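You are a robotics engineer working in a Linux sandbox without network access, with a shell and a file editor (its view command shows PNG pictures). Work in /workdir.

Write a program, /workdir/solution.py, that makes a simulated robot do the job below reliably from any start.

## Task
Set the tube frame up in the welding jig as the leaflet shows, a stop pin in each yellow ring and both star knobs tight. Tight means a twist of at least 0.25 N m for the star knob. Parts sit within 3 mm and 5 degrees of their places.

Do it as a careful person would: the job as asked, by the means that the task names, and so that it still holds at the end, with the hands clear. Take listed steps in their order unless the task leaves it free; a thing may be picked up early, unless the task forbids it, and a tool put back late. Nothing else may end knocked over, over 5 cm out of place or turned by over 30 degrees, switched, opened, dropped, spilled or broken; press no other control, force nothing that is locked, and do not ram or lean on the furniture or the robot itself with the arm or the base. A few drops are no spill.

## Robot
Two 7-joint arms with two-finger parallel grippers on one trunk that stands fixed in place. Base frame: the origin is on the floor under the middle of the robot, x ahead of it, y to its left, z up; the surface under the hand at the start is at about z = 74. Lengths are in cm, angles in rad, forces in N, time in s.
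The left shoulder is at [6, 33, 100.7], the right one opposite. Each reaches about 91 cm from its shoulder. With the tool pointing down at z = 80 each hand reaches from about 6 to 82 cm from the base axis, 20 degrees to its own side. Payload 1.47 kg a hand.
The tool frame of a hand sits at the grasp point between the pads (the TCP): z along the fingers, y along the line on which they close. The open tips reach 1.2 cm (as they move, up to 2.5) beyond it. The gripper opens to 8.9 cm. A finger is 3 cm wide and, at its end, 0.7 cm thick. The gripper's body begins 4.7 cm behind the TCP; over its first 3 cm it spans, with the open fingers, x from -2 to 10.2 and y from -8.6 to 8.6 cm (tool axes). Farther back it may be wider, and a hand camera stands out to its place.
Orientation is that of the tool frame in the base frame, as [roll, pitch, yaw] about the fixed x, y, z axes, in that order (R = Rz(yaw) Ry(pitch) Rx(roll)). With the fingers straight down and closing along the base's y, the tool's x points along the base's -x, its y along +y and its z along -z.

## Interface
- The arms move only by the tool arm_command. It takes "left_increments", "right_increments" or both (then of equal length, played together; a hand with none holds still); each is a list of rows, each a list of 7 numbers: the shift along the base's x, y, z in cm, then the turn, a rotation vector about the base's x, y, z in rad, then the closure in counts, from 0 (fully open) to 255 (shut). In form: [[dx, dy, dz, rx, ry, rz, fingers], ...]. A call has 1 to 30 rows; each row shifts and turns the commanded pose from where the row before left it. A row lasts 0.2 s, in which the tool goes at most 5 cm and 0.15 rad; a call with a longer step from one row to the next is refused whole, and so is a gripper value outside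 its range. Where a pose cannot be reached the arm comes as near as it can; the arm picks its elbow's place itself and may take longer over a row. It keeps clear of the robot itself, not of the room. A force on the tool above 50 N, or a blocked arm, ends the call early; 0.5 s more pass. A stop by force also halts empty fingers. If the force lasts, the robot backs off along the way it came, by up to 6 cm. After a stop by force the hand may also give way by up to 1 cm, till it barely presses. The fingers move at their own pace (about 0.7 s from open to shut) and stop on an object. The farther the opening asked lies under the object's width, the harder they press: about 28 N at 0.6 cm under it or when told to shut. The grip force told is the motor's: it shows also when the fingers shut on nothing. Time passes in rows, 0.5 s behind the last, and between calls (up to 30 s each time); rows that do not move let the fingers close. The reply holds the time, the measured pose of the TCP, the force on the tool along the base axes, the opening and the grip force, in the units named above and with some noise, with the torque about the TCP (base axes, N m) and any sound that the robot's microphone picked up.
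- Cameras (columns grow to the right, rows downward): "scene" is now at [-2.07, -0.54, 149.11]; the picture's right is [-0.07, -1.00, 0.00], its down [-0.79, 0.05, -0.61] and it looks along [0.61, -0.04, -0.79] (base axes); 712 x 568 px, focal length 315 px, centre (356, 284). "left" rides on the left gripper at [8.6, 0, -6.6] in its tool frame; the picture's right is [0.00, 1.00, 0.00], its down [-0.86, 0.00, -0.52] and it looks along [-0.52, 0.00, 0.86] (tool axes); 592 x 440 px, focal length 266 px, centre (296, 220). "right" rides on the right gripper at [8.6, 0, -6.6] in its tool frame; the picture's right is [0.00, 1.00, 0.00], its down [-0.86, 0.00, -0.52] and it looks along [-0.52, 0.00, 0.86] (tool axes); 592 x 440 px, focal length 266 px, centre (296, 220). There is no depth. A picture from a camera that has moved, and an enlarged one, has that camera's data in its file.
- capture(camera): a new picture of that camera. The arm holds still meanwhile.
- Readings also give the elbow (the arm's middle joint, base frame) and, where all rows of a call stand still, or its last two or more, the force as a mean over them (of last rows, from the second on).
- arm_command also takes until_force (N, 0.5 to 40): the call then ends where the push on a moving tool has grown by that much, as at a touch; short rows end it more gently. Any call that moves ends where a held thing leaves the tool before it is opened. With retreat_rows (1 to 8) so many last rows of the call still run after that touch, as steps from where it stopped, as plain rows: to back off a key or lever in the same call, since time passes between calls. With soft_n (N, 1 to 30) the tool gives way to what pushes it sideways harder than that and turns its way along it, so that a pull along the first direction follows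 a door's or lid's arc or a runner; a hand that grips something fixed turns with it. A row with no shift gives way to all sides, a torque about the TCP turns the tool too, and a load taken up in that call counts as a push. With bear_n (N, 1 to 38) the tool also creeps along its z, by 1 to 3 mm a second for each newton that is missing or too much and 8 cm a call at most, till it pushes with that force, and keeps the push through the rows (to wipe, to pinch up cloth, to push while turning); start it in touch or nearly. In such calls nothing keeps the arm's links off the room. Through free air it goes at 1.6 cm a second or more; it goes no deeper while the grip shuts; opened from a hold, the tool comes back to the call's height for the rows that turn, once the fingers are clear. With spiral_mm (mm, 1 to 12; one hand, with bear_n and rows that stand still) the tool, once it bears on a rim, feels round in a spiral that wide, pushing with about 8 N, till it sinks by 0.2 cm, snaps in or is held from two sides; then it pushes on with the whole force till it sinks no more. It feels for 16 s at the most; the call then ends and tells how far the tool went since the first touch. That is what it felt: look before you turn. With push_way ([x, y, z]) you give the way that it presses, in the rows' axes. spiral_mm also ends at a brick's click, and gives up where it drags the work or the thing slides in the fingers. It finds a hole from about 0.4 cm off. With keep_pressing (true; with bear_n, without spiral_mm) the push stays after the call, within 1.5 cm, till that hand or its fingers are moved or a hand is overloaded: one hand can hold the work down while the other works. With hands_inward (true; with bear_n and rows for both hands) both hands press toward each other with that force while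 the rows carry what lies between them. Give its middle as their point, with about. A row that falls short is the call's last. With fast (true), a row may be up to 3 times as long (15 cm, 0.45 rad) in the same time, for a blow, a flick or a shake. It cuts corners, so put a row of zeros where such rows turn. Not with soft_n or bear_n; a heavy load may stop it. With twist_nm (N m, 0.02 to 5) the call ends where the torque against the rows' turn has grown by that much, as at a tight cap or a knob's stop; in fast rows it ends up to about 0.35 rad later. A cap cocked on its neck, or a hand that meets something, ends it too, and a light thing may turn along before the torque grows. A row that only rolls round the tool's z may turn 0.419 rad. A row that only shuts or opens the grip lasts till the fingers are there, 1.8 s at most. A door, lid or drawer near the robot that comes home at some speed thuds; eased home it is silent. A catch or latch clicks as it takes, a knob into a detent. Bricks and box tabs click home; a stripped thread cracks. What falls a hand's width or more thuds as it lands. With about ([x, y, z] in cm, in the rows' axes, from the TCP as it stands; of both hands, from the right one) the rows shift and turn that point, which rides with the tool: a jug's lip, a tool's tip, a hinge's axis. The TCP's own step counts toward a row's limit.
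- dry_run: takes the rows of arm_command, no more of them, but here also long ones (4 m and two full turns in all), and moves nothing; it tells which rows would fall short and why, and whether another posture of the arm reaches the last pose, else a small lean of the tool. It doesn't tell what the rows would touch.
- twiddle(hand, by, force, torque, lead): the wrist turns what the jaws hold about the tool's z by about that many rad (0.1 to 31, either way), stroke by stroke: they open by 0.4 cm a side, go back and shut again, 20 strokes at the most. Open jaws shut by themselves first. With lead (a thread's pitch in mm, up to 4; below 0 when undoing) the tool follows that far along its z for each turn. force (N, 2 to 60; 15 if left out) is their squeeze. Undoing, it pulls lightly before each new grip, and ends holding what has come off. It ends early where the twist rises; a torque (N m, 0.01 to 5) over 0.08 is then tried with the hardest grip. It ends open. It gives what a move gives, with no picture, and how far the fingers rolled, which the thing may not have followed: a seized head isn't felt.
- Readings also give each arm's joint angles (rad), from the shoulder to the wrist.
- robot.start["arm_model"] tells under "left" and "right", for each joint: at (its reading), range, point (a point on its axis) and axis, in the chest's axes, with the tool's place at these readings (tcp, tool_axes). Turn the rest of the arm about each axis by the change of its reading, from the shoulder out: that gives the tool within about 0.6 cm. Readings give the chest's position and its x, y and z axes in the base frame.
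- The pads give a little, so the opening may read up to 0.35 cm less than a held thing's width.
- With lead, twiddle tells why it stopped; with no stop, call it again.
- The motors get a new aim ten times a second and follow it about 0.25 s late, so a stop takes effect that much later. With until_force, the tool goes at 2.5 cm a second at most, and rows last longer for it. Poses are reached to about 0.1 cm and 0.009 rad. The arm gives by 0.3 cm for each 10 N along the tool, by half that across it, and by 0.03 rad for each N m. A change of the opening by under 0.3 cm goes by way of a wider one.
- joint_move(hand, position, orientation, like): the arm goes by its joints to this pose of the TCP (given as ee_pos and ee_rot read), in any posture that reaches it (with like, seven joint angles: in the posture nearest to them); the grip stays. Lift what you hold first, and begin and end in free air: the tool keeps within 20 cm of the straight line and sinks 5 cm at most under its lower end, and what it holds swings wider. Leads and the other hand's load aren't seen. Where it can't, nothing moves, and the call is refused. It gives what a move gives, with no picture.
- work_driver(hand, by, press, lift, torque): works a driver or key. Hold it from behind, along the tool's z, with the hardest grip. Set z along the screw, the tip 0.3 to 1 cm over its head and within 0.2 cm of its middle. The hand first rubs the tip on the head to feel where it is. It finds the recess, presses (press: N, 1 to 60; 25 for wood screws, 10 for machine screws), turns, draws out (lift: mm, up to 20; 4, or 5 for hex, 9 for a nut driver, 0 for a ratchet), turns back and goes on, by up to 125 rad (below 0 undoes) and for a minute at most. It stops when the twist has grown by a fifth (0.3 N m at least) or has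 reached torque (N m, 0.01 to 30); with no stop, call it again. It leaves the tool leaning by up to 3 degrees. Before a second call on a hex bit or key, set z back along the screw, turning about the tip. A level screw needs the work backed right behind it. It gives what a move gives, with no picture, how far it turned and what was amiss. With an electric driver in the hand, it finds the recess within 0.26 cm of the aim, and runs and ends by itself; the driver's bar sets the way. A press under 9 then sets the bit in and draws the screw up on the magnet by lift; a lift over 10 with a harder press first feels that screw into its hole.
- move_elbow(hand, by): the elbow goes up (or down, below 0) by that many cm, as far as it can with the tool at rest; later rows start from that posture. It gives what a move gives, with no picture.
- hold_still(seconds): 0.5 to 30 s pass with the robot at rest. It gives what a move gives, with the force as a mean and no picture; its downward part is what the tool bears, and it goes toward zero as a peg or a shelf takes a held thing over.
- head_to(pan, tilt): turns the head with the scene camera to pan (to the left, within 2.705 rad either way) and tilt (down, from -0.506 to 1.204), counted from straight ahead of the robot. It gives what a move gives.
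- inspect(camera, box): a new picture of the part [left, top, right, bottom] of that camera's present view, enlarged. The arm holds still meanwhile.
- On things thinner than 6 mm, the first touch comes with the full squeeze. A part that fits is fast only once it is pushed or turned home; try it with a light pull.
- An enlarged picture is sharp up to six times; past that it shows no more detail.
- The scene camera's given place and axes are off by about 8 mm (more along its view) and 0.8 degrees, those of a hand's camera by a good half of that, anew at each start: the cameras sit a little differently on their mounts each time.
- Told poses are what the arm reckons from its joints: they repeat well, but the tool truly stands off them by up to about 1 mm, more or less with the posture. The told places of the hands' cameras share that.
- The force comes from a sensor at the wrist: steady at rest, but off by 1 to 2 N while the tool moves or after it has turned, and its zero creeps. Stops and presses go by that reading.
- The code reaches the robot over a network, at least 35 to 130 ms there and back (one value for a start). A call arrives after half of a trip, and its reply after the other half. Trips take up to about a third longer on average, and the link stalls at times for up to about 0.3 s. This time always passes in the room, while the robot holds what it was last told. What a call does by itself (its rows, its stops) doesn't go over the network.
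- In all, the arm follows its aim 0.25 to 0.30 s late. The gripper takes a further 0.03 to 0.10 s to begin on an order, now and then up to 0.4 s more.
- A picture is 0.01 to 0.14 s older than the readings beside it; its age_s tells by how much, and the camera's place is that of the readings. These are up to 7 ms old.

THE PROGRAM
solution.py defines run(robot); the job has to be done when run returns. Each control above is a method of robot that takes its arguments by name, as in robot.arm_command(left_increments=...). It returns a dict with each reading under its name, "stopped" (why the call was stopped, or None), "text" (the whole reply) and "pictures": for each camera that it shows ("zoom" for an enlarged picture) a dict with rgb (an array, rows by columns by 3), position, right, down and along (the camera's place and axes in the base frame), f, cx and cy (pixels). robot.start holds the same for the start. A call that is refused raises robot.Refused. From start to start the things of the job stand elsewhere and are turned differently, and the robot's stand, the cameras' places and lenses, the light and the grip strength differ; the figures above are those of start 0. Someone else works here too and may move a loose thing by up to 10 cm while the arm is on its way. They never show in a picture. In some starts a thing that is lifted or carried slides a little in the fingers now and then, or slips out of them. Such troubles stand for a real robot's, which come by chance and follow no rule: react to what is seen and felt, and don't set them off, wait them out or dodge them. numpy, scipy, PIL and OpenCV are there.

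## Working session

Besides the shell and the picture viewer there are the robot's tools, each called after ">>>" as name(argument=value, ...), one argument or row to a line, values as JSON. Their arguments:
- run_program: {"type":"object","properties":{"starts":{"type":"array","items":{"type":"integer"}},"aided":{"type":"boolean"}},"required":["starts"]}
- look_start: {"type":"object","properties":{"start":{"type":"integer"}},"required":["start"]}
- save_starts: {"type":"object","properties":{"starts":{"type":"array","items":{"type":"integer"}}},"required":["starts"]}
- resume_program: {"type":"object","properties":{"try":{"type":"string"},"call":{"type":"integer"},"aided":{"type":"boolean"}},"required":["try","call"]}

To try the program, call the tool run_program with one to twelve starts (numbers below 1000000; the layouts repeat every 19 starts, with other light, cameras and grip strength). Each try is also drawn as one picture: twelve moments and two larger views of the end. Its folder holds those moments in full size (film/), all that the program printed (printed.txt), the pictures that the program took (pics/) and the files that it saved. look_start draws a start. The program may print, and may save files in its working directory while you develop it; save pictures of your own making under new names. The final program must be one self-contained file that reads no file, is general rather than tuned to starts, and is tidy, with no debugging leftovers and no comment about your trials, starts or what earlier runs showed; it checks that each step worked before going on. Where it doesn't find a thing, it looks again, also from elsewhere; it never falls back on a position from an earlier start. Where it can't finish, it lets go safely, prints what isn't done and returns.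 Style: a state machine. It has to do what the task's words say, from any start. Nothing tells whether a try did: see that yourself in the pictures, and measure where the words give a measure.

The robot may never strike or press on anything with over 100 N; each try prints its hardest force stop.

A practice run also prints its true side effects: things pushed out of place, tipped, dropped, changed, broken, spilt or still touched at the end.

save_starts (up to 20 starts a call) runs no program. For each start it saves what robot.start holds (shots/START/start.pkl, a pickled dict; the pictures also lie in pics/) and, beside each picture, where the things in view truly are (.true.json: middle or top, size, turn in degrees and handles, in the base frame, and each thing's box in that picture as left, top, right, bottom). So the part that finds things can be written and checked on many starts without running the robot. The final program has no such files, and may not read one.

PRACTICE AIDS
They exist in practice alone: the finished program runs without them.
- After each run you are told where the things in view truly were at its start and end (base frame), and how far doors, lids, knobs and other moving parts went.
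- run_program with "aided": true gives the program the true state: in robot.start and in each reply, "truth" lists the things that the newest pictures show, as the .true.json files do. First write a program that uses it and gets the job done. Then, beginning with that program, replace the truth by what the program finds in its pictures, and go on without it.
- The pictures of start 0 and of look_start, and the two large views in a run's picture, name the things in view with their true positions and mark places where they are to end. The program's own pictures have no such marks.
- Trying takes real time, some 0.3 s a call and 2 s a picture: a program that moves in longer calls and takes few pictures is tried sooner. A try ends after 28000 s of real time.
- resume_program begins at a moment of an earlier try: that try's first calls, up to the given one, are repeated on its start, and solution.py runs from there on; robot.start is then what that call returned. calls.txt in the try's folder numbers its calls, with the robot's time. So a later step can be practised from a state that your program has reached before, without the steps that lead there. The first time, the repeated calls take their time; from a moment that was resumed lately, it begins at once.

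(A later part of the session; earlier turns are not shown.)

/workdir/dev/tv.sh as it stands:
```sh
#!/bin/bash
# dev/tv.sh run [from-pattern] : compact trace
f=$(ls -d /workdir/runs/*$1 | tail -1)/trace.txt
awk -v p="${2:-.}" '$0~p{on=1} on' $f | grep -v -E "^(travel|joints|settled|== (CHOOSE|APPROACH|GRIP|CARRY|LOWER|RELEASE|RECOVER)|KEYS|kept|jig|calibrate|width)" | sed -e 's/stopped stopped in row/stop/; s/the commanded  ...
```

```bash
cd /workdir && cat src/e_find.py
```

```text
# --------------------------------------------------------------------------
# Finding things
# --------------------------------------------------------------------------

PLACE_TOLERANCE = 0.24
ANGLE_TOLERANCE = 0.06
POSSIBLE, LIKELY, SURE, MEASURED = 0.33, 0.4, 0.5, 1.0  # what a thing's support says


@dataclass(eq=False)
class Thing:
    kind: Kind
    pose: np.ndarray
    support: float = MEASURED
    sight: tuple = (0, 0, 1)  # toward the camera that found it
    tight: bool = False

    def nearest_alike(self, pose):
        """That pose, turned in the way that needs the least turning from this one and looks the same."""
        if self.kind in SMALL:
            return pose_at(pose[:3, 3], turn_between(self.pose[:3, 2], pose[:3, 2]) @ self.pose[:3, :3])
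        alike = [pose @ pose_at(0, symmetry) for symmetry in self.kind.symmetries]
        return min(alike, key=lambda other: angle_between(self.pose, other))

    def is_like(self, other):
        return (other.kind is self.kind and apart(other.pose, self.pose) < 0.8
                and angle_between(self.pose, self.nearest_alike(other.pose)) < 0.25)

    def sits_at(self, place):
        off = self.pose[:3, 3] - place[:3, 3]
        if self.kind is KNOB:
            return np.hypot(*off[:2]) < 0.4 and -0.4 < off[2] < 1.3 and self.pose[2, 2] > 0.98
        slant = angle_between(self.pose, self.nearest_alike(place))
        return np.linalg.norm(off * (1, 1, 0.7)) < PLACE_TOLERANCE and slant < ANGLE_TOLERANCE

    @property
    def placed(self):
        return any(map(self.sits_at, self.kind.places))

    @property
    def strayed(self):
        """Whether this is a part that lies loose on the plate."""
        on_plate = (abs(carry(self.pose, 0.8 * self.kind.shape.points)[:, :2]) < (12, 19.5)).all(1).any()
        return self.kind in ORDER and self.support > LIKELY and on_plate and not self.placed

    @property
    def look_alikes(self):
        """The poses that would have looked much the same to the camera that found it."""
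        if lies_square(self.kind, self.pose):
            return [self.pose]
        rolls = np.arange(0, ROUND, {PIN: ROUND, KNOB: HALF}.get(self.kind, ROUND / 16))
        return [nudged(self.pose, np.r_[np.multiply(self.sight, depth), roll * self.pose[:3, 0]])
                for depth in range(-3, 4) for roll in rolls]

    @property
    def nearest_place(self):
        return min(self.kind.places, key=lambda place: apart(place, self.pose))

    @property
    def solids(self):
        return self.kind.shape.solids(self.pose)

    def holds_any(self, points, margin=0.0):
        return any((hull.distance(points) < margin).any() for hull in self.solids)


def on_bench(points, margin):
    low, high = np.transpose([TABLE_X, TABLE_Y])
    return ((points[..., :2] > low + margin) & (points[..., :2] < high - margin)).all(-1)


def solids_of(things):
    return BOLTED_DOWN + [hull for thing in things for hull in thing.solids]


class Terrain:
    """The height of whatever stands on the bench, as a map."""

    CELL = 0.125
    CORNER = np.array([-50.0, -80.0])
    SIZE = np.array([840, 1280])

    def __init__(self, solids):
        self.maps = {0: np.full(self.SIZE, TABLE, np.float32)}
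        for hull in solids:
            low, high = self.cell(hull.low), self.cell(hull.high) + 1
            spots = np.moveaxis(np.mgrid[low[0]:high[0], low[1]:high[1]], 0, -1) * self.CELL + self.CORNER
            outline = np.zeros(high - low, np.uint8)
            corners = ((hull.corners[:, :2] - self.CORNER) / self.CELL - low)[:, ::-1]
            cv2.fillConvexPoly(outline, cv2.convexHull(corners.round().astype(np.int32)), 1)
            roof = hull.planes[hull.planes[:, 2] > 0.05]
            top = np.minimum(((spots @ roof[:, :2].T + roof[:, 3]) / -roof[:, 2]).min(2), hull.high[2])
            patch = self.maps[0][low[0]:high[0], low[1]:high[1]]
            np.maximum(patch, np.where(outline, top, TABLE), out=patch)

    def cell(self, points):
        return np.clip((points[..., :2] - self.CORNER) / self.CELL + 0.5, 0, self.SIZE - 1).astype(int)

    def height(self, points, margin=0.0):
        """The greatest height within margin of each point."""
        cells = round(margin / self.CELL)
        if cells not in self.maps:
            known = max(k for k in self.maps if k < cells)
            disc = cv2.getStructuringElement(cv2.MORPH_ELLIPSE, (2 * (cells - known) + 1,) * 2)
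            self.maps[cells] = cv2.dilate(self.maps[known], disc)
        return self.maps[cells][tuple(np.moveaxis(self.cell(points), -1, 0))]


def lies_square(kind, pose):
    """Whether the thing rests on a flat face, so that only its place and yaw are open."""
    upright = abs(pose[2, :3]) > 0.9995
    return upright[2] if kind in SMALL else upright.any()


def resting_moves(kind, pose, span):
    spin = min(span / kind.shape.radius, 0.35)
    if lies_square(kind, pose):
        return freedoms([span * X, span * Y], [] if kind is PIN else [spin * Z])
    return free_moves(kind, pose, span)


def free_moves(kind, pose, span):
    spin = min(span / kind.shape.radius, 0.35)
    if kind in SMALL:
        return freedoms(span * np.diag([1, 1, 0.6]), spin * pose[:3, :2 if kind is PIN else 3].T)
    return freedoms(span * np.diag([1, 1, 0.6]), pose[:3, :3].T * [[min(span / 3, 0.3)], [spin], [spin]])


def merit(kind, match):
    """A match's support, less for a pose that has a poor end, is half hidden or had more ways to fit."""
    support = (match.support + match.ends) / 2 if kind in SLENDER else match.support
    if kind is KNOB and match.pose[2, 2] < -0.5:
        support *= 1.25  # upside down it has the same outline, and the faint edge of its hub besides
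    return support * min(1.0, 0.55 + 0.75 * match.seen) - (0 if lies_square(kind, match.pose) else 0.05)


def shows_in_place(kind, match):
    return match.support > (SURE if kind in SMALL else LIKELY)


def is_credible(kind, match, support):
    """Whether a close look bears the match out; a part in its place may have its ends hidden in joints."""
    return shows_in_place(kind, match) if Thing(kind, match.pose).placed else match.beats(support)


def is_clear(kind, pose, solids, sinking=0.45):
    """Whether the thing, of a pin or knob the head, lies no deeper in the solids than that."""
    core = carry(pose, 0.8 * kind.shape.points[kind.shape.piece == 0][::3])
    near = [hull for hull in solids if (hull.low < core.max(0)).all() and (hull.high > core.min(0)).all()]
    return sum((hull.distance(core) < -sinking).mean() for hull in near) < 0.03


def bridging(kind, pose, eye, terrain):
    """A tube's or bar's pose, moved along the lines of sight till it lies across what is under it."""
    along = np.linspace(-1, 1, 41)
    axis = carry(pose, np.outer(along * (kind.shape.radius - 1), X))
    rays, steps = unit(eye - axis), np.arange(-9, 12, 0.2)
    points = axis[:, None] + rays[:, None] * steps[:, None]
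    needs = steps[(points[..., 2] - kind.shape.drop(pose[:3, :3]) > terrain.height(points, 0.5)).argmax(1)]
    slopes = np.linspace(-0.6, 0.6, 121) * kind.shape.radius
    lifts = (needs - np.outer(slopes, along)).max(1)
    best = (lifts + 0.01 * abs(slopes)).argmin()
    axis += rays * (lifts[best] + slopes[best] * along)[:, None]
    return pose_at(axis.mean(0), turn_between(pose[:3, 0], unit(axis[-1] - axis[0])) @ pose[:3, :3])


def best_match(kind, starts, views, solids):
    matches = [fit(kind.shape, start, views, resting_moves(kind, start, 0.7), solids) for start in starts]
    pose = max(matches, key=lambda match: merit(kind, match) + is_clear(kind, match.pose, solids)).pose
    return fit(kind.shape, pose, views, resting_moves(kind, pose, 0.5), solids)


def knob_on_stud(place, views, solids):
    """The best match of a knob at any spin and any height on the stud of that place."""
    moves = freedoms([0.1 * X, 0.1 * Y, 0.5 * Z], [0.2 * Z])
    starts = [nudged(place, np.r_[height * Z, spin * Z]) for height in (0.1, 0.8) for spin in np.arange(5) * ROUND / 25]
    return max((fit(KNOB.shape, start, views, moves, solids) for start in starts), key=lambda match: match.support)


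def still_shows(part, view, solids):
    """Whether a part that was in its place is still about there; a clear change of its pose is noted."""
    if part.kind is PIN:
        ring = part.pose[:3, 3] * (1, 1, 0) + ring_of(1.2, 0)
        return view.yellow[view.cells(ring[part.solids[0].hides(view.eye, ring, -0.2)])].mean() < 0.5
    shape, moves = part.kind.shape, resting_moves(part.kind, part.pose, 0.3)
    match = fit(shape, part.pose, [view], moves, solids)
    if part.kind in SLENDER and not match.beats(SURE):
        moved = fit(shape, part.pose, [view], np.r_[3 * moves, freedoms([3 * part.pose[:3, 0]])], solids)
        match = moved if moved.ends > max(match.ends + 0.2, 0.45) else match
    if match.beats(SURE) and (apart(match.pose, part.pose) > 0.4 or angle_between(match.pose, part.pose) > 0.03):
        part.pose = match.pose
    return match.seen < 0.25 or match.support > 0.3


def crown_of(kind, rotation):
    return kind.spine @ rotation.T + Z * kind.rise


class Search:
    """Finds things in one view, anywhere on the bench or round a spot; no edge counts for two things of one colour."""

    def __init__(self, view, known, phantoms=(), spot=None):
        self.view, self.phantoms, self.spot, self.things = view, phantoms, spot, []
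        bench = np.mgrid[TABLE_X[0]:TABLE_X[1], TABLE_Y[0]:TABLE_Y[1], TABLE:TABLE + 1].reshape(3, -1).T
        tones = view.tones[view.cells(bench[view.shows(bench, solids_of(known))])]
        self.wood = np.median(tones, 0) if len(tones) else np.zeros(3)
        self.solids = solids_of([])
        steel = np.ones(view.rgb.shape[:2], np.uint8)
        self.usable = {kind: steel if kind in (PIN, *TUBES) else steel.copy() for kind in KINDS}
        for thing in known:
            self.claim(thing)

    def claim(self, thing):
        width = int(min(0.25 * self.view.scale(thing.pose[:3, 3]) + 4, 12))
        for piece in thing.kind.shape.pieces:
            corners = carry(thing.pose, piece.corners)
            if thing.kind is not PIN or self.view.shows(corners, self.solids).mean() > 0.5:
                pixels = np.clip(self.view.project(corners).round(), -2e4, 2e4).astype(np.int32)
                cv2.polylines(self.usable[thing.kind], [cv2.convexHull(pixels)], True, 0, width)
        self.things.append(thing)
        self.solids += thing.solids

    def find(self, counts):
        """The best matches, of each kind so many at the most; odd poses are tried where the usual ones fall short."""
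        candidates, missing, first_new = [], dict(counts), len(self.things)
        for matcher, kind in itertools.product((self.usual_matches, self.odd_matches), counts):
            if missing[kind]:
                coloured = cv2.inRange(self.view.tones, *(self.wood + kind.colour)) // 255
                matches = matcher(kind, 10 + 14 * missing[kind], coloured, Terrain(self.solids))
                candidates += [self.rated(kind, match) for match in matches]
                self.accept(candidates, missing, SURE)
        self.accept(candidates, missing, POSSIBLE)
        return self.things[first_new:]

    def fitted(self, kind, pose, moves):
        return fit(kind.shape, pose, [self.view], moves, self.solids, self.usable[kind])

    def rated(self, kind, match):
        sight = unit(self.view.eye - match.pose[:3, 3])
        thing = Thing(kind, match.pose, merit(kind, match) * (match.seen > 0.3), sight)
        thing.support += 0.1 * (kind is not PIN and thing.placed) - 0.12 * sum(map(thing.is_like, self.phantoms))
        return thing

    def accept(self, candidates, missing, needed):
        """Claim the best candidates one by one, each rated anew beside those claimed before it."""
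        while wanted := [thing for thing in candidates if missing[thing.kind] and thing.support > needed]:
            best = max(wanted, key=lambda thing: thing.support)
            candidates.remove(best)
            kind, pose = best.kind, best.pose
            core, crown = carry(pose, 0.5 * kind.shape.points[::5]), pose[:3, 3] + crown_of(kind, pose[:3, :3])
            overlaps = any(t.holds_any(core) for t in self.things if t.kind in ORDER)
            if not overlaps and self.view.shows(crown, self.solids).mean() > 0.5:
                anew = self.rated(kind, self.fitted(kind, pose, resting_moves(kind, pose, 0.2)))
                if anew.support > best.support - 0.03:
                    missing[kind] -= 1
                    self.claim(anew)
                else:
                    candidates.append(anew)

    def usual_matches(self, kind, count, coloured, terrain):
        """Matches on level ground, in holes, on studs and in the kind's own places."""
        view, seats = self.view, kind.places
        if kind is PIN:
            seats = [pose_at((*hole, SEAT)) for hole in HOLES]
            seats += [t.pose @ pose_at((*hole, 0)) for t in self.things if t.kind is RACK for hole in RACK_HOLES]
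        if kind is CLAMP:
            seats = [nudged(seat, np.r_[0 * Z, spin * Z]) for seat in seats for spin in np.arange(-10, 11) * 0.06]
        seats = [seat for seat in seats if self.is_near(seat[:3, 3])
                 and coloured[view.cells(carry(seat, crown_of(kind, FLAT)))].mean() > 0.5]
        guesses = self.guesses(kind, kind.rests, coloured, terrain)
        poses = list(itertools.islice((pose for pose in guesses if is_clear(kind, pose, self.solids, 0.2)), count))
        if kind is KNOB:
            yield from (knob_on_stud(seat, [view], self.solids) for seat in seats)
        for pose in poses + seats:
            yield self.fitted(kind, pose, resting_moves(kind, pose, 0.4))

    def odd_matches(self, kind, count, coloured, terrain):
        """Matches that lean on other things, stick in holes or lie across them."""
        for pose in itertools.islice(self.guesses(kind, kind.lodgings, coloured, terrain), 3 * count):
            if kind in SLENDER:
                pose = bridging(kind, pose, self.view.eye, terrain)
                loosely = np.r_[free_moves(kind, pose, 0.4), freedoms([2.5 * pose[:3, 0]], [0.35 * pose[:3, 0]])]
                pose = self.fitted(kind, pose, loosely).pose
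            if is_clear(kind, pose, self.solids):
                yield self.fitted(kind, pose, free_moves(kind, pose, 0.4))

    def is_near(self, points):
        return self.spot is None or np.linalg.norm((points - self.spot)[..., :2], axis=-1) < 3.5

    def guesses(self, kind, rests, coloured, terrain):
        """Distinct poses with the kind's colour on top and edges round them, the best first."""
        floor = np.mgrid[TABLE_X[0]:TABLE_X[1] - 5:0.25, TABLE_Y[0]:TABLE_Y[1]:0.25, 0:1].reshape(3, -1).T
        floor[:, 2] = terrain.height(floor)
        floor = floor[(floor[:, 2] < 4) & (terrain.height(floor, 0.5) < floor[:, 2] + 0.5) & self.is_near(floor)]
        nearby = cv2.dilate(coloured, np.ones((25, 25), np.uint8))
        ranked = []
        for index, (rest, period) in enumerate(rests):
            spots = floor + Z * kind.shape.drop(rest)
            top = Z * crown_of(kind, rest)[:, 2].mean()
            spots = spots[nearby[self.view.cells(spots + top)] > 0]
            spots = spots[self.view.shows(spots + top, self.solids)]
            ranked += [(score, (index, yaw // 1.2), pose)
                       for score, yaw, pose in self.sweep(kind, rest, period, spots, coloured)]
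        given = {}
        for _, family, pose in sorted(ranked, key=lambda entry: -entry[0]):
            if all(apart(pose, other) > 1.2 for other in given.setdefault(family, [])):
                given[family].append(pose)
                yield pose

    def sweep(self, kind, rest, period, spots, coloured):
        patches = (spots[:, :2] // 16) @ (1, 100)
        for patch in np.unique(patches):
            near = spots[patches == patch]
            for yaw in np.arange(-period / 2, period / 2 + 1e-6, 0.5 / kind.shape.radius):
                rotation = turn(Z * yaw) @ rest
                crown = crown_of(kind, rotation)
                left = near[coloured[self.view.cells(near + crown[0])] > 0]
                left = left[coloured[self.view.cells(left[:, None] + crown)].mean(1) > 0.7]
                if len(left):
                    left, scores = self.on_edges(kind, rotation, left)
                    while scores.max() > 0.3:
                        best = left[scores.argmax()]
                        yield scores.max(), yaw, pose_at(best, rotation)
                        scores[np.linalg.norm(left - best, axis=1) < 1.0] = 0

    def on_edges(self, kind, rotation, spots):
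        """Finer spots round the most promising ones, and how well the outline lies on edges at each."""
        view, middle = self.view, spots.mean(0)
        points, tangents, weights = kind.shape.outline(pose_at(middle, rotation), view.eye)
        _, normals = view.project_edges(points, tangents)
        layers = np.round(heading(normals) / np.pi * DIRECTIONS).astype(int) % DIRECTIONS

        def scores(spots, count):
            chosen = np.searchsorted(weights.cumsum(), (np.arange(count) + 0.5) / count * weights.sum())
            cells = view.cells(spots[:, None] + (points[chosen] - middle))
            return np.where(self.usable[kind][cells], view.edge_maps[(layers[chosen], *cells)], 60).mean(1) / 255

        finer = (spots[np.argsort(-scores(spots, 20))[:40], None] + ring_of(0.09, 0, 4)).reshape(-1, 3)
        return finer, scores(finer, 80)
```

```bash
cd /workdir && cat src/h_arm.py; cat dev/x_drop2.py; cat dev/tw.sh; ls runs/025_start53 runs/025_start53/film
```

```text
# --------------------------------------------------------------------------
# The robot
# --------------------------------------------------------------------------


class Setback(Exception):
    """A step did not turn out as planned."""


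class Link:
    """Makes the robot's calls and keeps its latest readings."""

    def __init__(self, robot):
        self.robot, self.readings = robot, dict(robot.start)

    def call(self, control, **arguments):
        try:
            reply = getattr(self.robot, control)(**arguments)
        except self.robot.Refused as refusal:
            raise Setback(f"{control} was refused: {refusal}") from refusal
        self.readings.update(reply)
        return reply

    def picture(self, camera, box=None):
        if box is None:
            return self.call("capture", camera=camera)["pictures"][camera]
        return self.call("inspect", camera=camera, box=np.round(box).astype(int).tolist())["pictures"]["zoom"]


def paced(poses, step):
    """One pose for each row of a move through these poses that starts and ends gently."""
    twists = [twist_between(a, b) for a, b in itertools.pairwise(poses)]
    marks = np.cumsum([0] + [max(np.linalg.norm(t[:3]) / step, np.linalg.norm(t[3:]) / 0.14, 1e-6) for t in twists])
    count = int(marks[-1]) + (3 if marks[-1] > 0.4 else 1)
    speeds = np.minimum(np.minimum(np.arange(count) + 1, count - np.arange(count)), 3)
    places = np.interp(speeds.cumsum() / speeds.sum() * marks[-1], marks, np.arange(len(marks))) * (1 - 1e-9)
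    return [nudged(poses[int(place)], place % 1 * twists[int(place)]) for place in places]


class Arm:
    """One arm with its gripper and camera; poses are in the jig's frame."""

    def __init__(self, link, name):
        self.link, self.name, self.side = link, name, 1 if name == "left" else -1
        self.mount, self.frame, self.usual_frame = np.zeros(6), np.eye(4), np.eye(4)
        self.lens = link.readings["pictures"][name]
        self.opening, self.shunned = FULL_OPENING, []
        self.parked = self.fell_short = False

    def reading(self, name):
        return self.link.readings[f"{self.name}_{name}"]

    @property
    def told(self):
        return pose_at(self.reading("ee_pos"), Rotation.from_euler("xyz", self.reading("ee_rot")).as_matrix())

    @property
    def pose(self):
        return self.frame @ self.told

    @property
    def shoulder(self):
        return carry(self.usual_frame, np.add(self.link.readings["chest position"], (6, 33 * self.side, 0)))

    @property
    def model(self):
        return hand_model(round(self.reading("width"), 1))

    @property
    def solids(self):
        """The hand, and roughly the forearm and the upper arm."""
        joints = wrist_of(self.pose, self.shoulder), carry(self.frame, self.reading("elbow")), self.shoulder
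        ball = lathe([(-5, 3), (0, 6), (5, 3)], 8)
        limbs = [Hull.around([a + ball, b + ball]) for a, b in itertools.pairwise(joints)]
        return limbs + [hull.at(self.pose) for hull in self.model.jaws + self.model.bulk]

    def strain(self, tools):
        """As strain, and dearer round the poses at which something went wrong."""
        cost = strain(tools, self.shoulder)
        for pose in self.shunned:
            unlike = np.linalg.norm((tools - pose)[..., :3, :] / (0.5, 0.5, 0.5, 2.0), axis=(-2, -1))
            cost = cost + 4 * np.exp(-unlike ** 2)
        return cost

    def follow(self, poses, **options):
        """Go through the poses, one a row; gives why that ended early, or None."""
        back = self.frame[:3, :3]
        closure = round(255 * (1 - min(self.opening / FULL_OPENING, 1)))
        rows = [(twist_between(a, b).reshape(2, 3) @ back).round(5).ravel().tolist() + [closure]
                for a, b in itertools.pairwise([self.pose, *poses])]
        for first in range(0, len(rows), 30):
            reply = self.link.call("arm_command", **{f"{self.name}_increments": rows[first:first + 30]}, **options)
            if reply["stopped"]:
                trace("stopped", reply["stopped"], self.reading("ft_force"), twist_between(poses[-1], self.pose))
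                return reply["stopped"]
        return None

    def go(self, *legs, step=4.5):
        """Move freely along each list of poses in turn."""
        goal = legs[-1][-1]
        for way in (legs, [[goal]]):
            poses = [self.pose]
            for leg in way:
                poses += paced([poses[-1], *leg], step)
            stopped = self.follow(poses[1:] + poses[-1:] * 2)
            if stopped:
                raise Setback(f"the {self.name} arm was stopped: {stopped}")
            if apart(self.pose, goal) < 0.7 and angle_between(self.pose, goal) < 0.06:
                return
            trace("short", twist_between(goal, self.pose), self.reading("joint angles"))
            if apart(self.pose, goal) > 2:
                break
        self.shunned.append(goal)
        self.fell_short = True
        raise Setback(f"the {self.name} arm fell short")

    def settle(self, pose):
        """Close in on a pose nearby."""
        for leeway in (1, 1.5, 2):
            if apart(self.pose, pose) > 0.04 * leeway or angle_between(self.pose, pose) > 0.004 * leeway:
                self.go([pose], step=2.0)
        trace("settled", twist_between(pose, self.pose) * [1, 1, 1, 57, 57, 57])

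    def feel(self, poses, force, step=0.45):
        """Move slowly till the push has grown by force; gives how far short of the end that was."""
        self.follow(paced([self.pose, *poses], step) + poses[-1:], until_force=force)
        return apart(self.pose, poses[-1])

    def set_fingers(self, opening):
        self.opening = opening
        self.follow([self.pose] * 3)
        return self.reading("width")

    def travel(self, goal, terrain, load=np.zeros((0, 3)), land=True):
        """Go over whatever is in the way, no higher than it takes; load is points in the tool's frame."""
        hands = self.model, hand_model(round(max(self.opening, self.reading("width")), 1))
        points = np.concatenate([load] + [np.r_[hand.fingers, hand.body] for hand in hands])
        start, routes = self.pose, []
        (lean0, spin0), (lean1, spin1) = posture(start, self.shoulder), posture(goal, self.shoulder)
        length = apart(start, goal) + 12 * (abs(spin1 - spin0) + np.linalg.norm(lean1 - lean0))
        shares = np.linspace(0, 1, int(length / 1.5) + 2)
        ramps = 0.6 * length * abs(shares - shares[:, None])
        for bulge in (0, 0.15, 0.3):
            poses = []
            for share in shares:
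                position = (1 - share) * start[:3, 3] + share * goal[:3, 3] - X * bulge * length * np.sin(np.pi * share)
                yaw = heading(position - self.shoulder) + spin0 + share * (spin1 - spin0)
                poses.append(pose_at(position, turn(np.cross(lean0 + share * (lean1 - lean0), Z)) @ tool_axes(yaw)))
            poses = np.array(poses)
            off_walls = np.maximum(1.5 - wall_gaps(placed_by(poses, points)), 0)
            poses[:, :2, 3] += (off_walls - ramps[..., None]).max(1) * (-1, 1)
            swept = placed_by(poses, points)
            needs = np.maximum((terrain.height(swept, 1.75) + 1.5 - swept[..., 2]).max(1), 0)
            poses[:, 2, 3] += (needs - ramps).max(1)
            routes.append((needs.max() + 12 * bulge + np.minimum(strain(poses, self.shoulder), 30).mean(), list(poses)))
        route = min(routes, key=lambda entry: entry[0])[1]
        trace("travel", self.name, goal[:3, 3], "top", max(p[2, 3] for p in route), "ends", route[0][2, 3] - start[2, 3], route[-1][2, 3] - goal[2, 3])
        self.go(route[:1], route[1:], *[[goal]] * land, step=3.5 if len(load) else 4.5)
        trace("joints", self.reading("joint angles"), self.reading("elbow"))

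    def rise(self, height):
        """Go straight up to that height, and toward the shoulder where the arm doesn't manage that."""
        for inward in (0, 0, 6, 6):
            if self.pose[2, 3] < height - 1:
                way = inward * unit((self.shoulder - self.pose[:3, 3]) * (1, 1, 0)) + Z * (height - self.pose[2, 3])
                self.follow(paced([self.pose, shifted(self.pose, way)], 2.0))

    def swing(self, position, joints):
        self.link.call("joint_move", hand=self.name, position=position, orientation=[np.pi, 0.0, 0.0], like=joints)
        if np.linalg.norm(self.told[:3, 3] - position) > 3:
            raise Setback(f"the {self.name} arm did not get to its waiting place")

    def park(self):
        """Lift the hand out of the other arm's way and out of the scene camera's view."""
        if not self.parked:
            self.swing([27.0, 42.0 * self.side, 123.0], [-0.4, -0.64, 0.0, 1.82, 0.0, 1.97, -0.4])
            self.parked = True

    def unpark(self):
        self.parked = self.fell_short = False
        self.swing([60.0, 27.0 * self.side, 101.0], [0.1, 0.15, 0.0, 1.7, 0.0, 1.3, 0.1])

    @property
    def ready_pose(self):
        return self.frame @ pose_at((60.0, 27.0 * self.side, 101.0), tool_axes(0))

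    @property
    def contorted(self):
        joints = np.array(self.reading("joint angles"))
        return self.fell_short or abs(joints[[0, 2, 4]]).max() > 1.7 or joints[5] < 0.1

    def look(self, points=None, margin=3.0):
        """A view from the hand, enlarged round the points if there are any."""
        box = None if points is None else self.view_of(self.lens).box_around(points, margin)
        return self.view_of(self.link.picture(self.name, box))

    def view_of(self, picture):
        """The picture as taken from where the tool now is."""
        placed = dict(zip(("right", "down", "along", "position"), (self.told @ CAMERA_ON_TOOL)[:3].T))
        return View(picture | placed, self.mount, self.frame, [hull.at(self.pose) for hull in self.model.jaws])

    def sight_jig(self, view, centre, solids):
        """Tie the arm's frame afresh to the holes that show round centre; gives the view in that frame."""
        moves = freedoms(0.3 * np.eye(3), np.diag([0.004, 0.004, 0.008]))
        moves[:, :3] -= np.cross(moves[:, 3:], centre)
        match = fit(PLATE_FACE, np.eye(4), [view], moves, solids)
        trace("jig", carry(match.pose, centre) - centre, 57 * rotvec_of(match.pose[:3, :3]), match.support, match.seen)
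        if match.support > 0.35:
            self.frame = inverse(match.pose) @ self.frame
        return self.view_of(view.picture)


class Head:
    """The scene camera."""

    def __init__(self, link):
        self.link, self.mount, self.frame = link, np.zeros(6), np.eye(4)
        self.lens = link.readings["pictures"]["scene"]

    def view_of(self, picture, screens=()):
        return View(picture, self.mount, self.frame, screens)

    def look(self, points, margin, screens=()):
        return self.view_of(self.link.picture("scene", self.view_of(self.lens).box_around(points, margin)), screens)

    def panorama(self):
        """The whole bench, put together from enlarged pictures."""
        whole = self.view_of(self.lens)
        bench = np.mgrid[TABLE_X[0]:TABLE_X[1], TABLE_Y[0]:TABLE_Y[1] + 1, TABLE:2:4].reshape(3, -1).T
        pixels = whole.project(bench[whole.frames(bench, 0)])
        size = np.round(whole.size * max(whole.f / 1450, 1 / 6))

        def starts(values, span):
            return np.linspace(values.min(), values.max() - span, int(np.ptp(values) // (span - 4)) + 1)

        tiles = []
        for top in starts(pixels[:, 1], size[1]):
            for left in starts(pixels[abs(pixels[:, 1] - top - size[1] / 2) < size[1] / 2, 0], size[0]):
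                corner = np.clip(np.round((left, top)), 0, whole.size - size)
                tiles.append(self.link.picture("scene", np.r_[corner, corner + size]))
        return self.view_of(stitched(tiles))

_LIMIT[:] = 2500, 14
_LEFT = dict(zip(ORDER, [1, *np.random.default_rng().permutation([1, 0, 0, 0]), 3]))
_carry = JigJob.carry
def _dropping(self):
    part, arm = self.move.part, self.move.arm
    rng = np.random.default_rng(int(self.link.readings["clock"] * 10))
    if not (self.move.stop.final and _LEFT[part.kind] and (part.kind is not PIN or len(self.open_places(PIN)) < 4)):
        return _carry(self)
    if part.kind is KNOB and len(self.open_places(KNOB)) == 2 and _LEFT[KNOB] < 3:
        return _carry(self)
    _LEFT[part.kind] -= 1
    def go(*legs, step):
        del arm.go
        n = max(1, int(len(legs[1]) * rng.uniform(0.05, 0.95)))
        arm.go(legs[0], legs[1][:n], step=step)
        if part.kind in SMALL:
            arm.go([nudged(arm.pose, np.r_[Z, rng.uniform(-0.3, 0.3, 2), 0])])
        arm.set_fingers(7.0)
        raise Setback("TEST DROP " + part.kind.name + _fmt(arm.pose[:3, 3]))
    arm.go = go
    return _carry(self)
JigJob.carry = _dropping
#!/bin/bash
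# dev/tw.sh run from-pattern kind : compact trace with only that kind's sightings
W=3000 /workdir/dev/tv.sh $1 "$2" | python3 -c "
import sys,re
n=''
for l in sys.stdin:
    l=l.rstrip()
    if l.startswith('found'): l='found '+' '.join(re.findall(r'\($3[^)]*\)',l))
    if l.startswith(('hold','== SURVEY','stop ')) or l=='lost': continue
    if l.startswith('sketch'): print('#'+l.split()[1],end=' ');continue
    print(l.replace('$3 ','')[:${W:-125}])
"
runs/025_start53:
calls.txt
film
film.png
pics
printed.txt
sk001.pkl
sk002.pkl
sk003.pkl
sk004.pkl
sk005.pkl
sk006.pkl
sk007.pkl
sk008.pkl
sk009.pkl
sk010.pkl
sk011.pkl
sk012.pkl
sk013.pkl
sk014.pkl
sk015.pkl
sk016.pkl
sk017.pkl
sk018.pkl
sk019.pkl
sk020.pkl
sk021.pkl
sk022.pkl
sk023.pkl
sk024.pkl
sk025.pkl
sk026.pkl
sk027.pkl
sk028.pkl
sk029.pkl
sk030.pkl
sk031.pkl
sk032.pkl
sk033.pkl
sk034.pkl
sk035.pkl
sk036.pkl
sk037.pkl
sk038.pkl
sk039.pkl
sk040.pkl
sk041.pkl
sk042.pkl
sk043.pkl
sk044.pkl
sk045.pkl
sk046.pkl
sk047.pkl
sk048.pkl
sk049.pkl
sk050.pkl
sk051.pkl
sk052.pkl
sk053.pkl
sk054.pkl
sk055.pkl
sk056.pkl
sk057.pkl
sk058.pkl
sk059.pkl
sk060.pkl
sk061.pkl
sk062.pkl
sk063.pkl
sk064.pkl
sk065.pkl
sk066.pkl
sk067.pkl
sk068.pkl
sk069.pkl
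sk070.pkl
sk071.pkl
sk072.pkl
sk073.pkl
sk074.pkl
sk075.pkl
sk076.pkl
sk077.pkl
sk078.pkl
sk079.pkl
sk080.pkl
sk081.pkl
sk082.pkl
sk083.pkl
sk084.pkl
sk085.pkl
sk086.pkl
sk087.pkl
sk088.pkl
sk089.pkl
sk090.pkl
sk091.pkl
sk092.pkl
sk093.pkl
sk094.pkl
sk095.pkl
sk096.pkl
sk097.pkl
sk098.pkl
solution.py
trace.txt

runs/025_start53/film:
00_0s.png
01_33s.png
02_63s.png
03_132s.png
04_212s.png
05_299s.png
06_376s.png
07_557s.png
08_767s.png
09_997s.png
10_1108s.png
11_1262s.png
```

```bash
cd /workdir && grep -n "TEST DROP" runs/025_start53/printed.txt; cat runs/025_start53/printed.txt | tail -15; tail -40 runs/025_start53/trace.txt | cut -c1-260
```

```text
1:carry: TEST DROP stop pin[8.95 13.25 6.82]
2:carry: TEST DROP clamp bar[-2.53 25.08 6.34]
3:carry: TEST DROP star knob[5.66 16.90 8.04]
4:carry: TEST DROP star knob[-13.37 -2.88 6.52]
5:carry: TEST DROP star knob[-12.75 -5.09 8.60]
carry: TEST DROP stop pin[8.95 13.25 6.82]
carry: TEST DROP clamp bar[-2.53 25.08 6.34]
carry: TEST DROP star knob[5.66 16.90 8.04]
carry: TEST DROP star knob[-13.37 -2.88 6.52]
carry: TEST DROP star knob[-12.75 -5.09 8.60]
DEV LIMIT
Not done: 1 x star knob not in place
Not done: star knob not tight
real 2097 clock 1261.4 moves 25
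joints [-0.32 -0.30 -0.23 2.73 -0.13 0.51 0.09] [1.98 32.90 130.20]
sketch 91 around
around [-24.00 42.00 -3.25]
travel left [-4.71 -0.14 9.26] top 9.26 ends 0.00 0.00
joints [0.24 0.30 0.20 2.04 -0.10 0.60 0.07] [18.91 28.70 127.20]
sketch 92 around
around [-5.00 0.00 -3.25]
travel left [-25.75 -0.20 9.26] top 9.26 ends 0.00 0.00
joints [0.37 -0.26 0.32 2.69 0.17 0.50 -0.12] [2.81 32.39 130.30]
sketch 93 around
around [-26.00 0.00 -3.25]
travel left [-1.51 17.50 23.85] top 23.85 ends 0.00 0.00
joints [0.05 0.23 0.07 1.63 -0.02 1.28 0.11] [17.69 32.02 128.09]
travel right [0.31 -26.91 9.26] top 23.70 ends 0.00 0.00
joints [0.21 0.35 0.07 1.96 -0.04 0.64 0.03] [20.60 -29.58 126.39]
sketch 94 around
around [0.00 -27.00 -3.25]
travel right [22.64 -32.43 8.80] top 9.30 ends 0.00 0.00
joints [0.11 0.93 0.02 1.15 -0.02 0.57 0.00] [32.51 -29.90 114.00]
sketch 95 around
around [26.00 -32.00 -3.25]
travel right [5.32 -48.03 9.26] top 9.26 ends 0.00 0.00
joints [-0.06 0.44 -0.04 1.82 0.03 0.68 -0.02] [23.29 -34.20 124.90]
sketch 96 around
around [5.00 -48.00 -3.25]
travel right [-23.68 -42.00 9.26] top 9.27 ends 0.00 0.00
joints [0.01 -0.51 0.01 2.90 -0.01 0.55 0.01] [-3.60 -33.10 128.89]
sketch 97 around
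around [-24.00 -42.00 -3.25]
== SURVEY 1255.30
travel right [-1.52 -36.52 23.75] top 23.75 ends 0.00 0.00
joints [0.05 0.23 0.06 1.64 -0.01 1.28 0.12] [17.59 -32.00 128.09]
lost
sketch 98 survey
found (leaflet [19.99 0.09 -3.25] 1.00 0.72) (pin rack [-1.46 29.07 -0.35] 1.00 0.71)
== CHOOSE 1261.40
!! DEV LIMIT
== FINISH 1261.40
!! Not done: 1 x star knob not in place
!! Not done: star knob not tight
```

View /workdir/runs/025_start53/film.png

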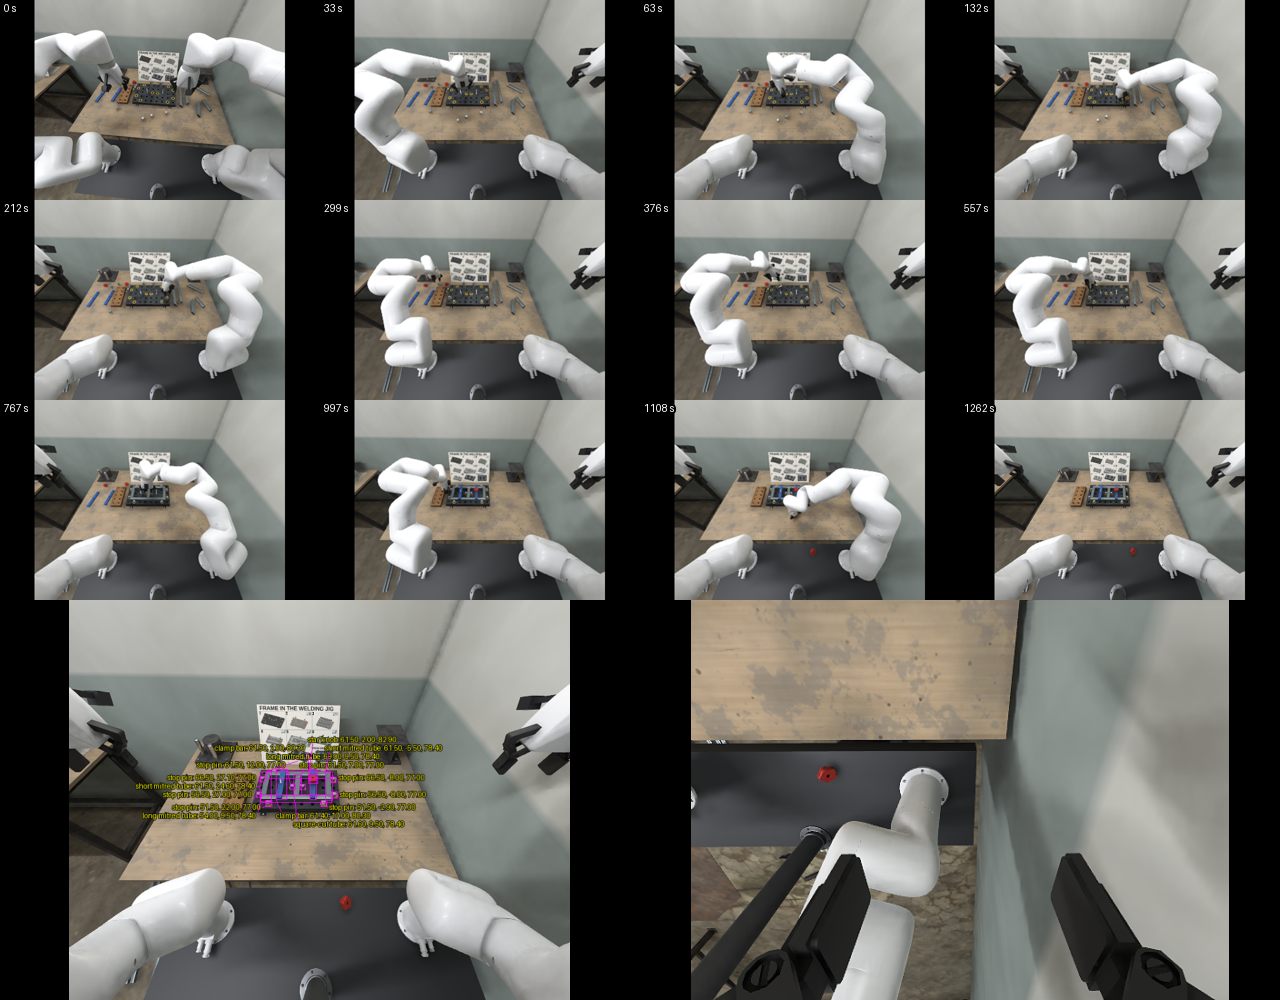

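```bash
cd /workdir && cat runs/025_start52/printed.txt; dev/tw.sh 025_start52 "TEST DROP clamp" "clamp bar" | head -70
```

```text
approach: the stop pin is not where it was seen
carry: TEST DROP stop pin[4.06 3.60 7.59]
carry: TEST DROP clamp bar[-1.67 35.70 5.19]
approach: the clamp bar is not where it was seen
grip: the fingers met something on the way down to the clamp bar
grip: the fingers met something on the way down to the clamp bar
grip: the fingers met something on the way down to the clamp bar
grip: the fingers met something on the way down to the clamp bar
grip: the fingers met something on the way down to the clamp bar
grip: the fingers met something on the way down to the clamp bar
grip: the fingers shut to 0.0 cm, which is not the clamp bar
DEV LIMIT
Not done: 1 x clamp bar not in place
Not done: 2 x star knob not in place
real 2348 clock 1505.2 moves 33
!! carry: TEST DROP clamp bar[-1.67 35.70 5.19]
#64 found ([-2.60 38.09 -2.65] 1.00 0.70) ([-3.77 37.41 -1.24] 1.00 0.61)
move left 0.96 True [-3.77 37.41 -1.24] [0.02 -0.01 1.00] to [0 7.50 3.00] [0 0 1.00]
doubtful 0.46 0.12
#65 around [-3.77 37.41 -1.24] ([-3.23 34.15 -2.03] [0.05 1.00 0] 0.38)
examined [0.55 -3.23 -0.79 -89.68 8.80 5.96] 0.55 0.14 0.90
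#66 !! approach: the is not where it was seen
#67 found ([-2.61 38.10 -2.65] 1.00 0.70) ([-3.72 37.45 -1.30] 1.00 0.48)
move left 1.47 True [-3.72 37.45 -1.30] [0.01 -0.01 1.00] to [0 7.50 3.00] [0 0 1.00]
doubtful 0.46 0.12
#68 around [-3.72 37.45 -1.30] ([-3.17 34.17 -2.03] [0.05 1.00 0] 0.41)
examined [0.50 -3.23 -0.73 -89.69 8.98 5.95] 0.54 0.15 0.90
#69 move left 2.23 True [-2.61 38.10 -2.65] [0 0 1.00] to [0 7.50 3.00] [0 0 1.00]
examined [0.02 0.01 0 0 0 0.05] 0.87 0.58 0.81
#70 grip 2.23 (3.40 4.10) [-4.00 0 2.12] [0 0 -1.00] [0 0 -1.00]
#71 lowered 0 stay -0.20 [-0.70 0.20 -2.00] [0.06 0.09 0.08 0.05 -0.42 -0.02]
rests [0.06 0.06 0.04 0 0 0.07] 0.77 0.51 1.41
#72 #73 found ([-0.70 33.98 -2.51] 1.00 0.51)
== PLUCK 1094.10
pluck left 48.71 [-0.70 33.98 -2.51] [-0.02 0.01 1.00]
doubtful 0.61 0.15
#74 around [-0.70 33.98 -2.51] ([-1.61 34.09 -2.03] [0.05 1.00 0] 0.65)
examined [-1.00 0.13 0.48 -88.71 5.68 -0.43] 0.84 0.56 0.91
#75 grip 4.40 (3.50) [-8.15 -1.85 2.25] [0.04 -0.34 -0.94] None
!! grip: the fingers met something on the way down to the clamp bar
#76 found ([-0.68 33.99 -2.54] 1.00 0.51)
== PLUCK 1132.20
pluck left 48.61 [-0.68 33.99 -2.54] [-0.02 0 1.00]
doubtful 0.61 0.17
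#77 around [-0.68 33.99 -2.54] ([-1.64 34.08 -2.03] [0.05 1.00 0] 0.63)
examined [-1.05 0.12 0.51 -89.41 5.68 -0.48] 0.84 0.55 0.93
#78 grip 5.71 (3.50) [8.19 -2.41 2.46] [-0.08 -0.33 -0.94] None
!! grip: the fingers met something on the way down to the clamp bar
#79 found ([-0.71 33.98 -2.51] 1.00 0.51)
== PLUCK 1169.10
pluck left 48.60 [-0.71 33.98 -2.51] [-0.02 0 1.00]
doubtful 0.61 0.16
#80 around [-0.71 33.98 -2.51] ([-1.61 34.08 -2.03] [0.05 1.00 0] 0.65)
examined [-1.00 0.13 0.48 -89.36 5.62 -0.45] 0.82 0.53 0.91
#81 grip 8.26 (3.50) [-8.19 -2.41 2.46] [0.04 -0.34 -0.94] None
!! grip: the fingers met something on the way down to the clamp bar
#82 found ([-0.72 33.99 -2.51] 1.00 0.51)
== PLUCK 1205.80
pluck left 48.61 [-0.72 33.99 -2.51] [-0.02 0 1.00]
doubtful 0.63 0.17
#83 around [-0.72 33.99 -2.51] ([-1.63 34.10 -2.03] [0.05 1.00 0] 0.64)
examined [-0.97 0.13 0.48 -89.40 5.65 -0.46] 0.86 0.54 0.87
#84 grip 9.71 (3.50) [8.19 -2.41 2.46] [-0.08 -0.33 -0.94] None
!! grip: the fingers met something on the way down to the clamp bar
#85 found ([-0.73 33.98 -2.51] 1.00 0.51)
== PLUCK 1245.30
pluck left 48.62 [-0.73 33.98 -2.51] [-0.02 0 1.00]
doubtful 0.62 0.16
#86 around [-0.73 33.98 -2.51] ([-1.65 34.10 -2.03] [0.05 1.00 0] 0.65)
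examined [-0.97 0.14 0.48 -89.49 5.61 -0.41] 0.81 0.57 0.95
#87 grip 12.06 (3.50) [-8.15 -1.85 2.25] [0.04 -0.34 -0.94] None
!! grip: the fingers met something on the way down to the clamp bar
#88 found ([-0.70 33.98 -2.51] 1.00 0.51)
== PLUCK 1280.90
pluck left 48.62 [-0.70 33.98 -2.51] [-0.02 0 1.00]
doubtful 0.63 0.15
#89 around [-0.70 33.98 -2.51] ([-1.64 34.09 -2.03] [0.05 1.00 0] 0.64)
examined [-1.03 0.12 0.48 -89.49 5.65 -0.45] 0.82 0.59 0.91
#90 grip 13.71 (3.50) [8.19 -2.41 2.46] [-0.08 -0.33 -0.94] None
!! grip: the fingers met something on the way down to the clamp bar
#91 found ([-0.68 34.01 -2.54] 1.00 0.51)
== PLUCK 1319.60
pluck left 48.63 [-0.68 34.01 -2.54] [-0.02 0 1.00]
doubtful 0.64 0.22
#92 around [-0.68 34.01 -2.54] ([-1.63 34.10 -2.03] [0.05 1.00 0] 0.62)
```

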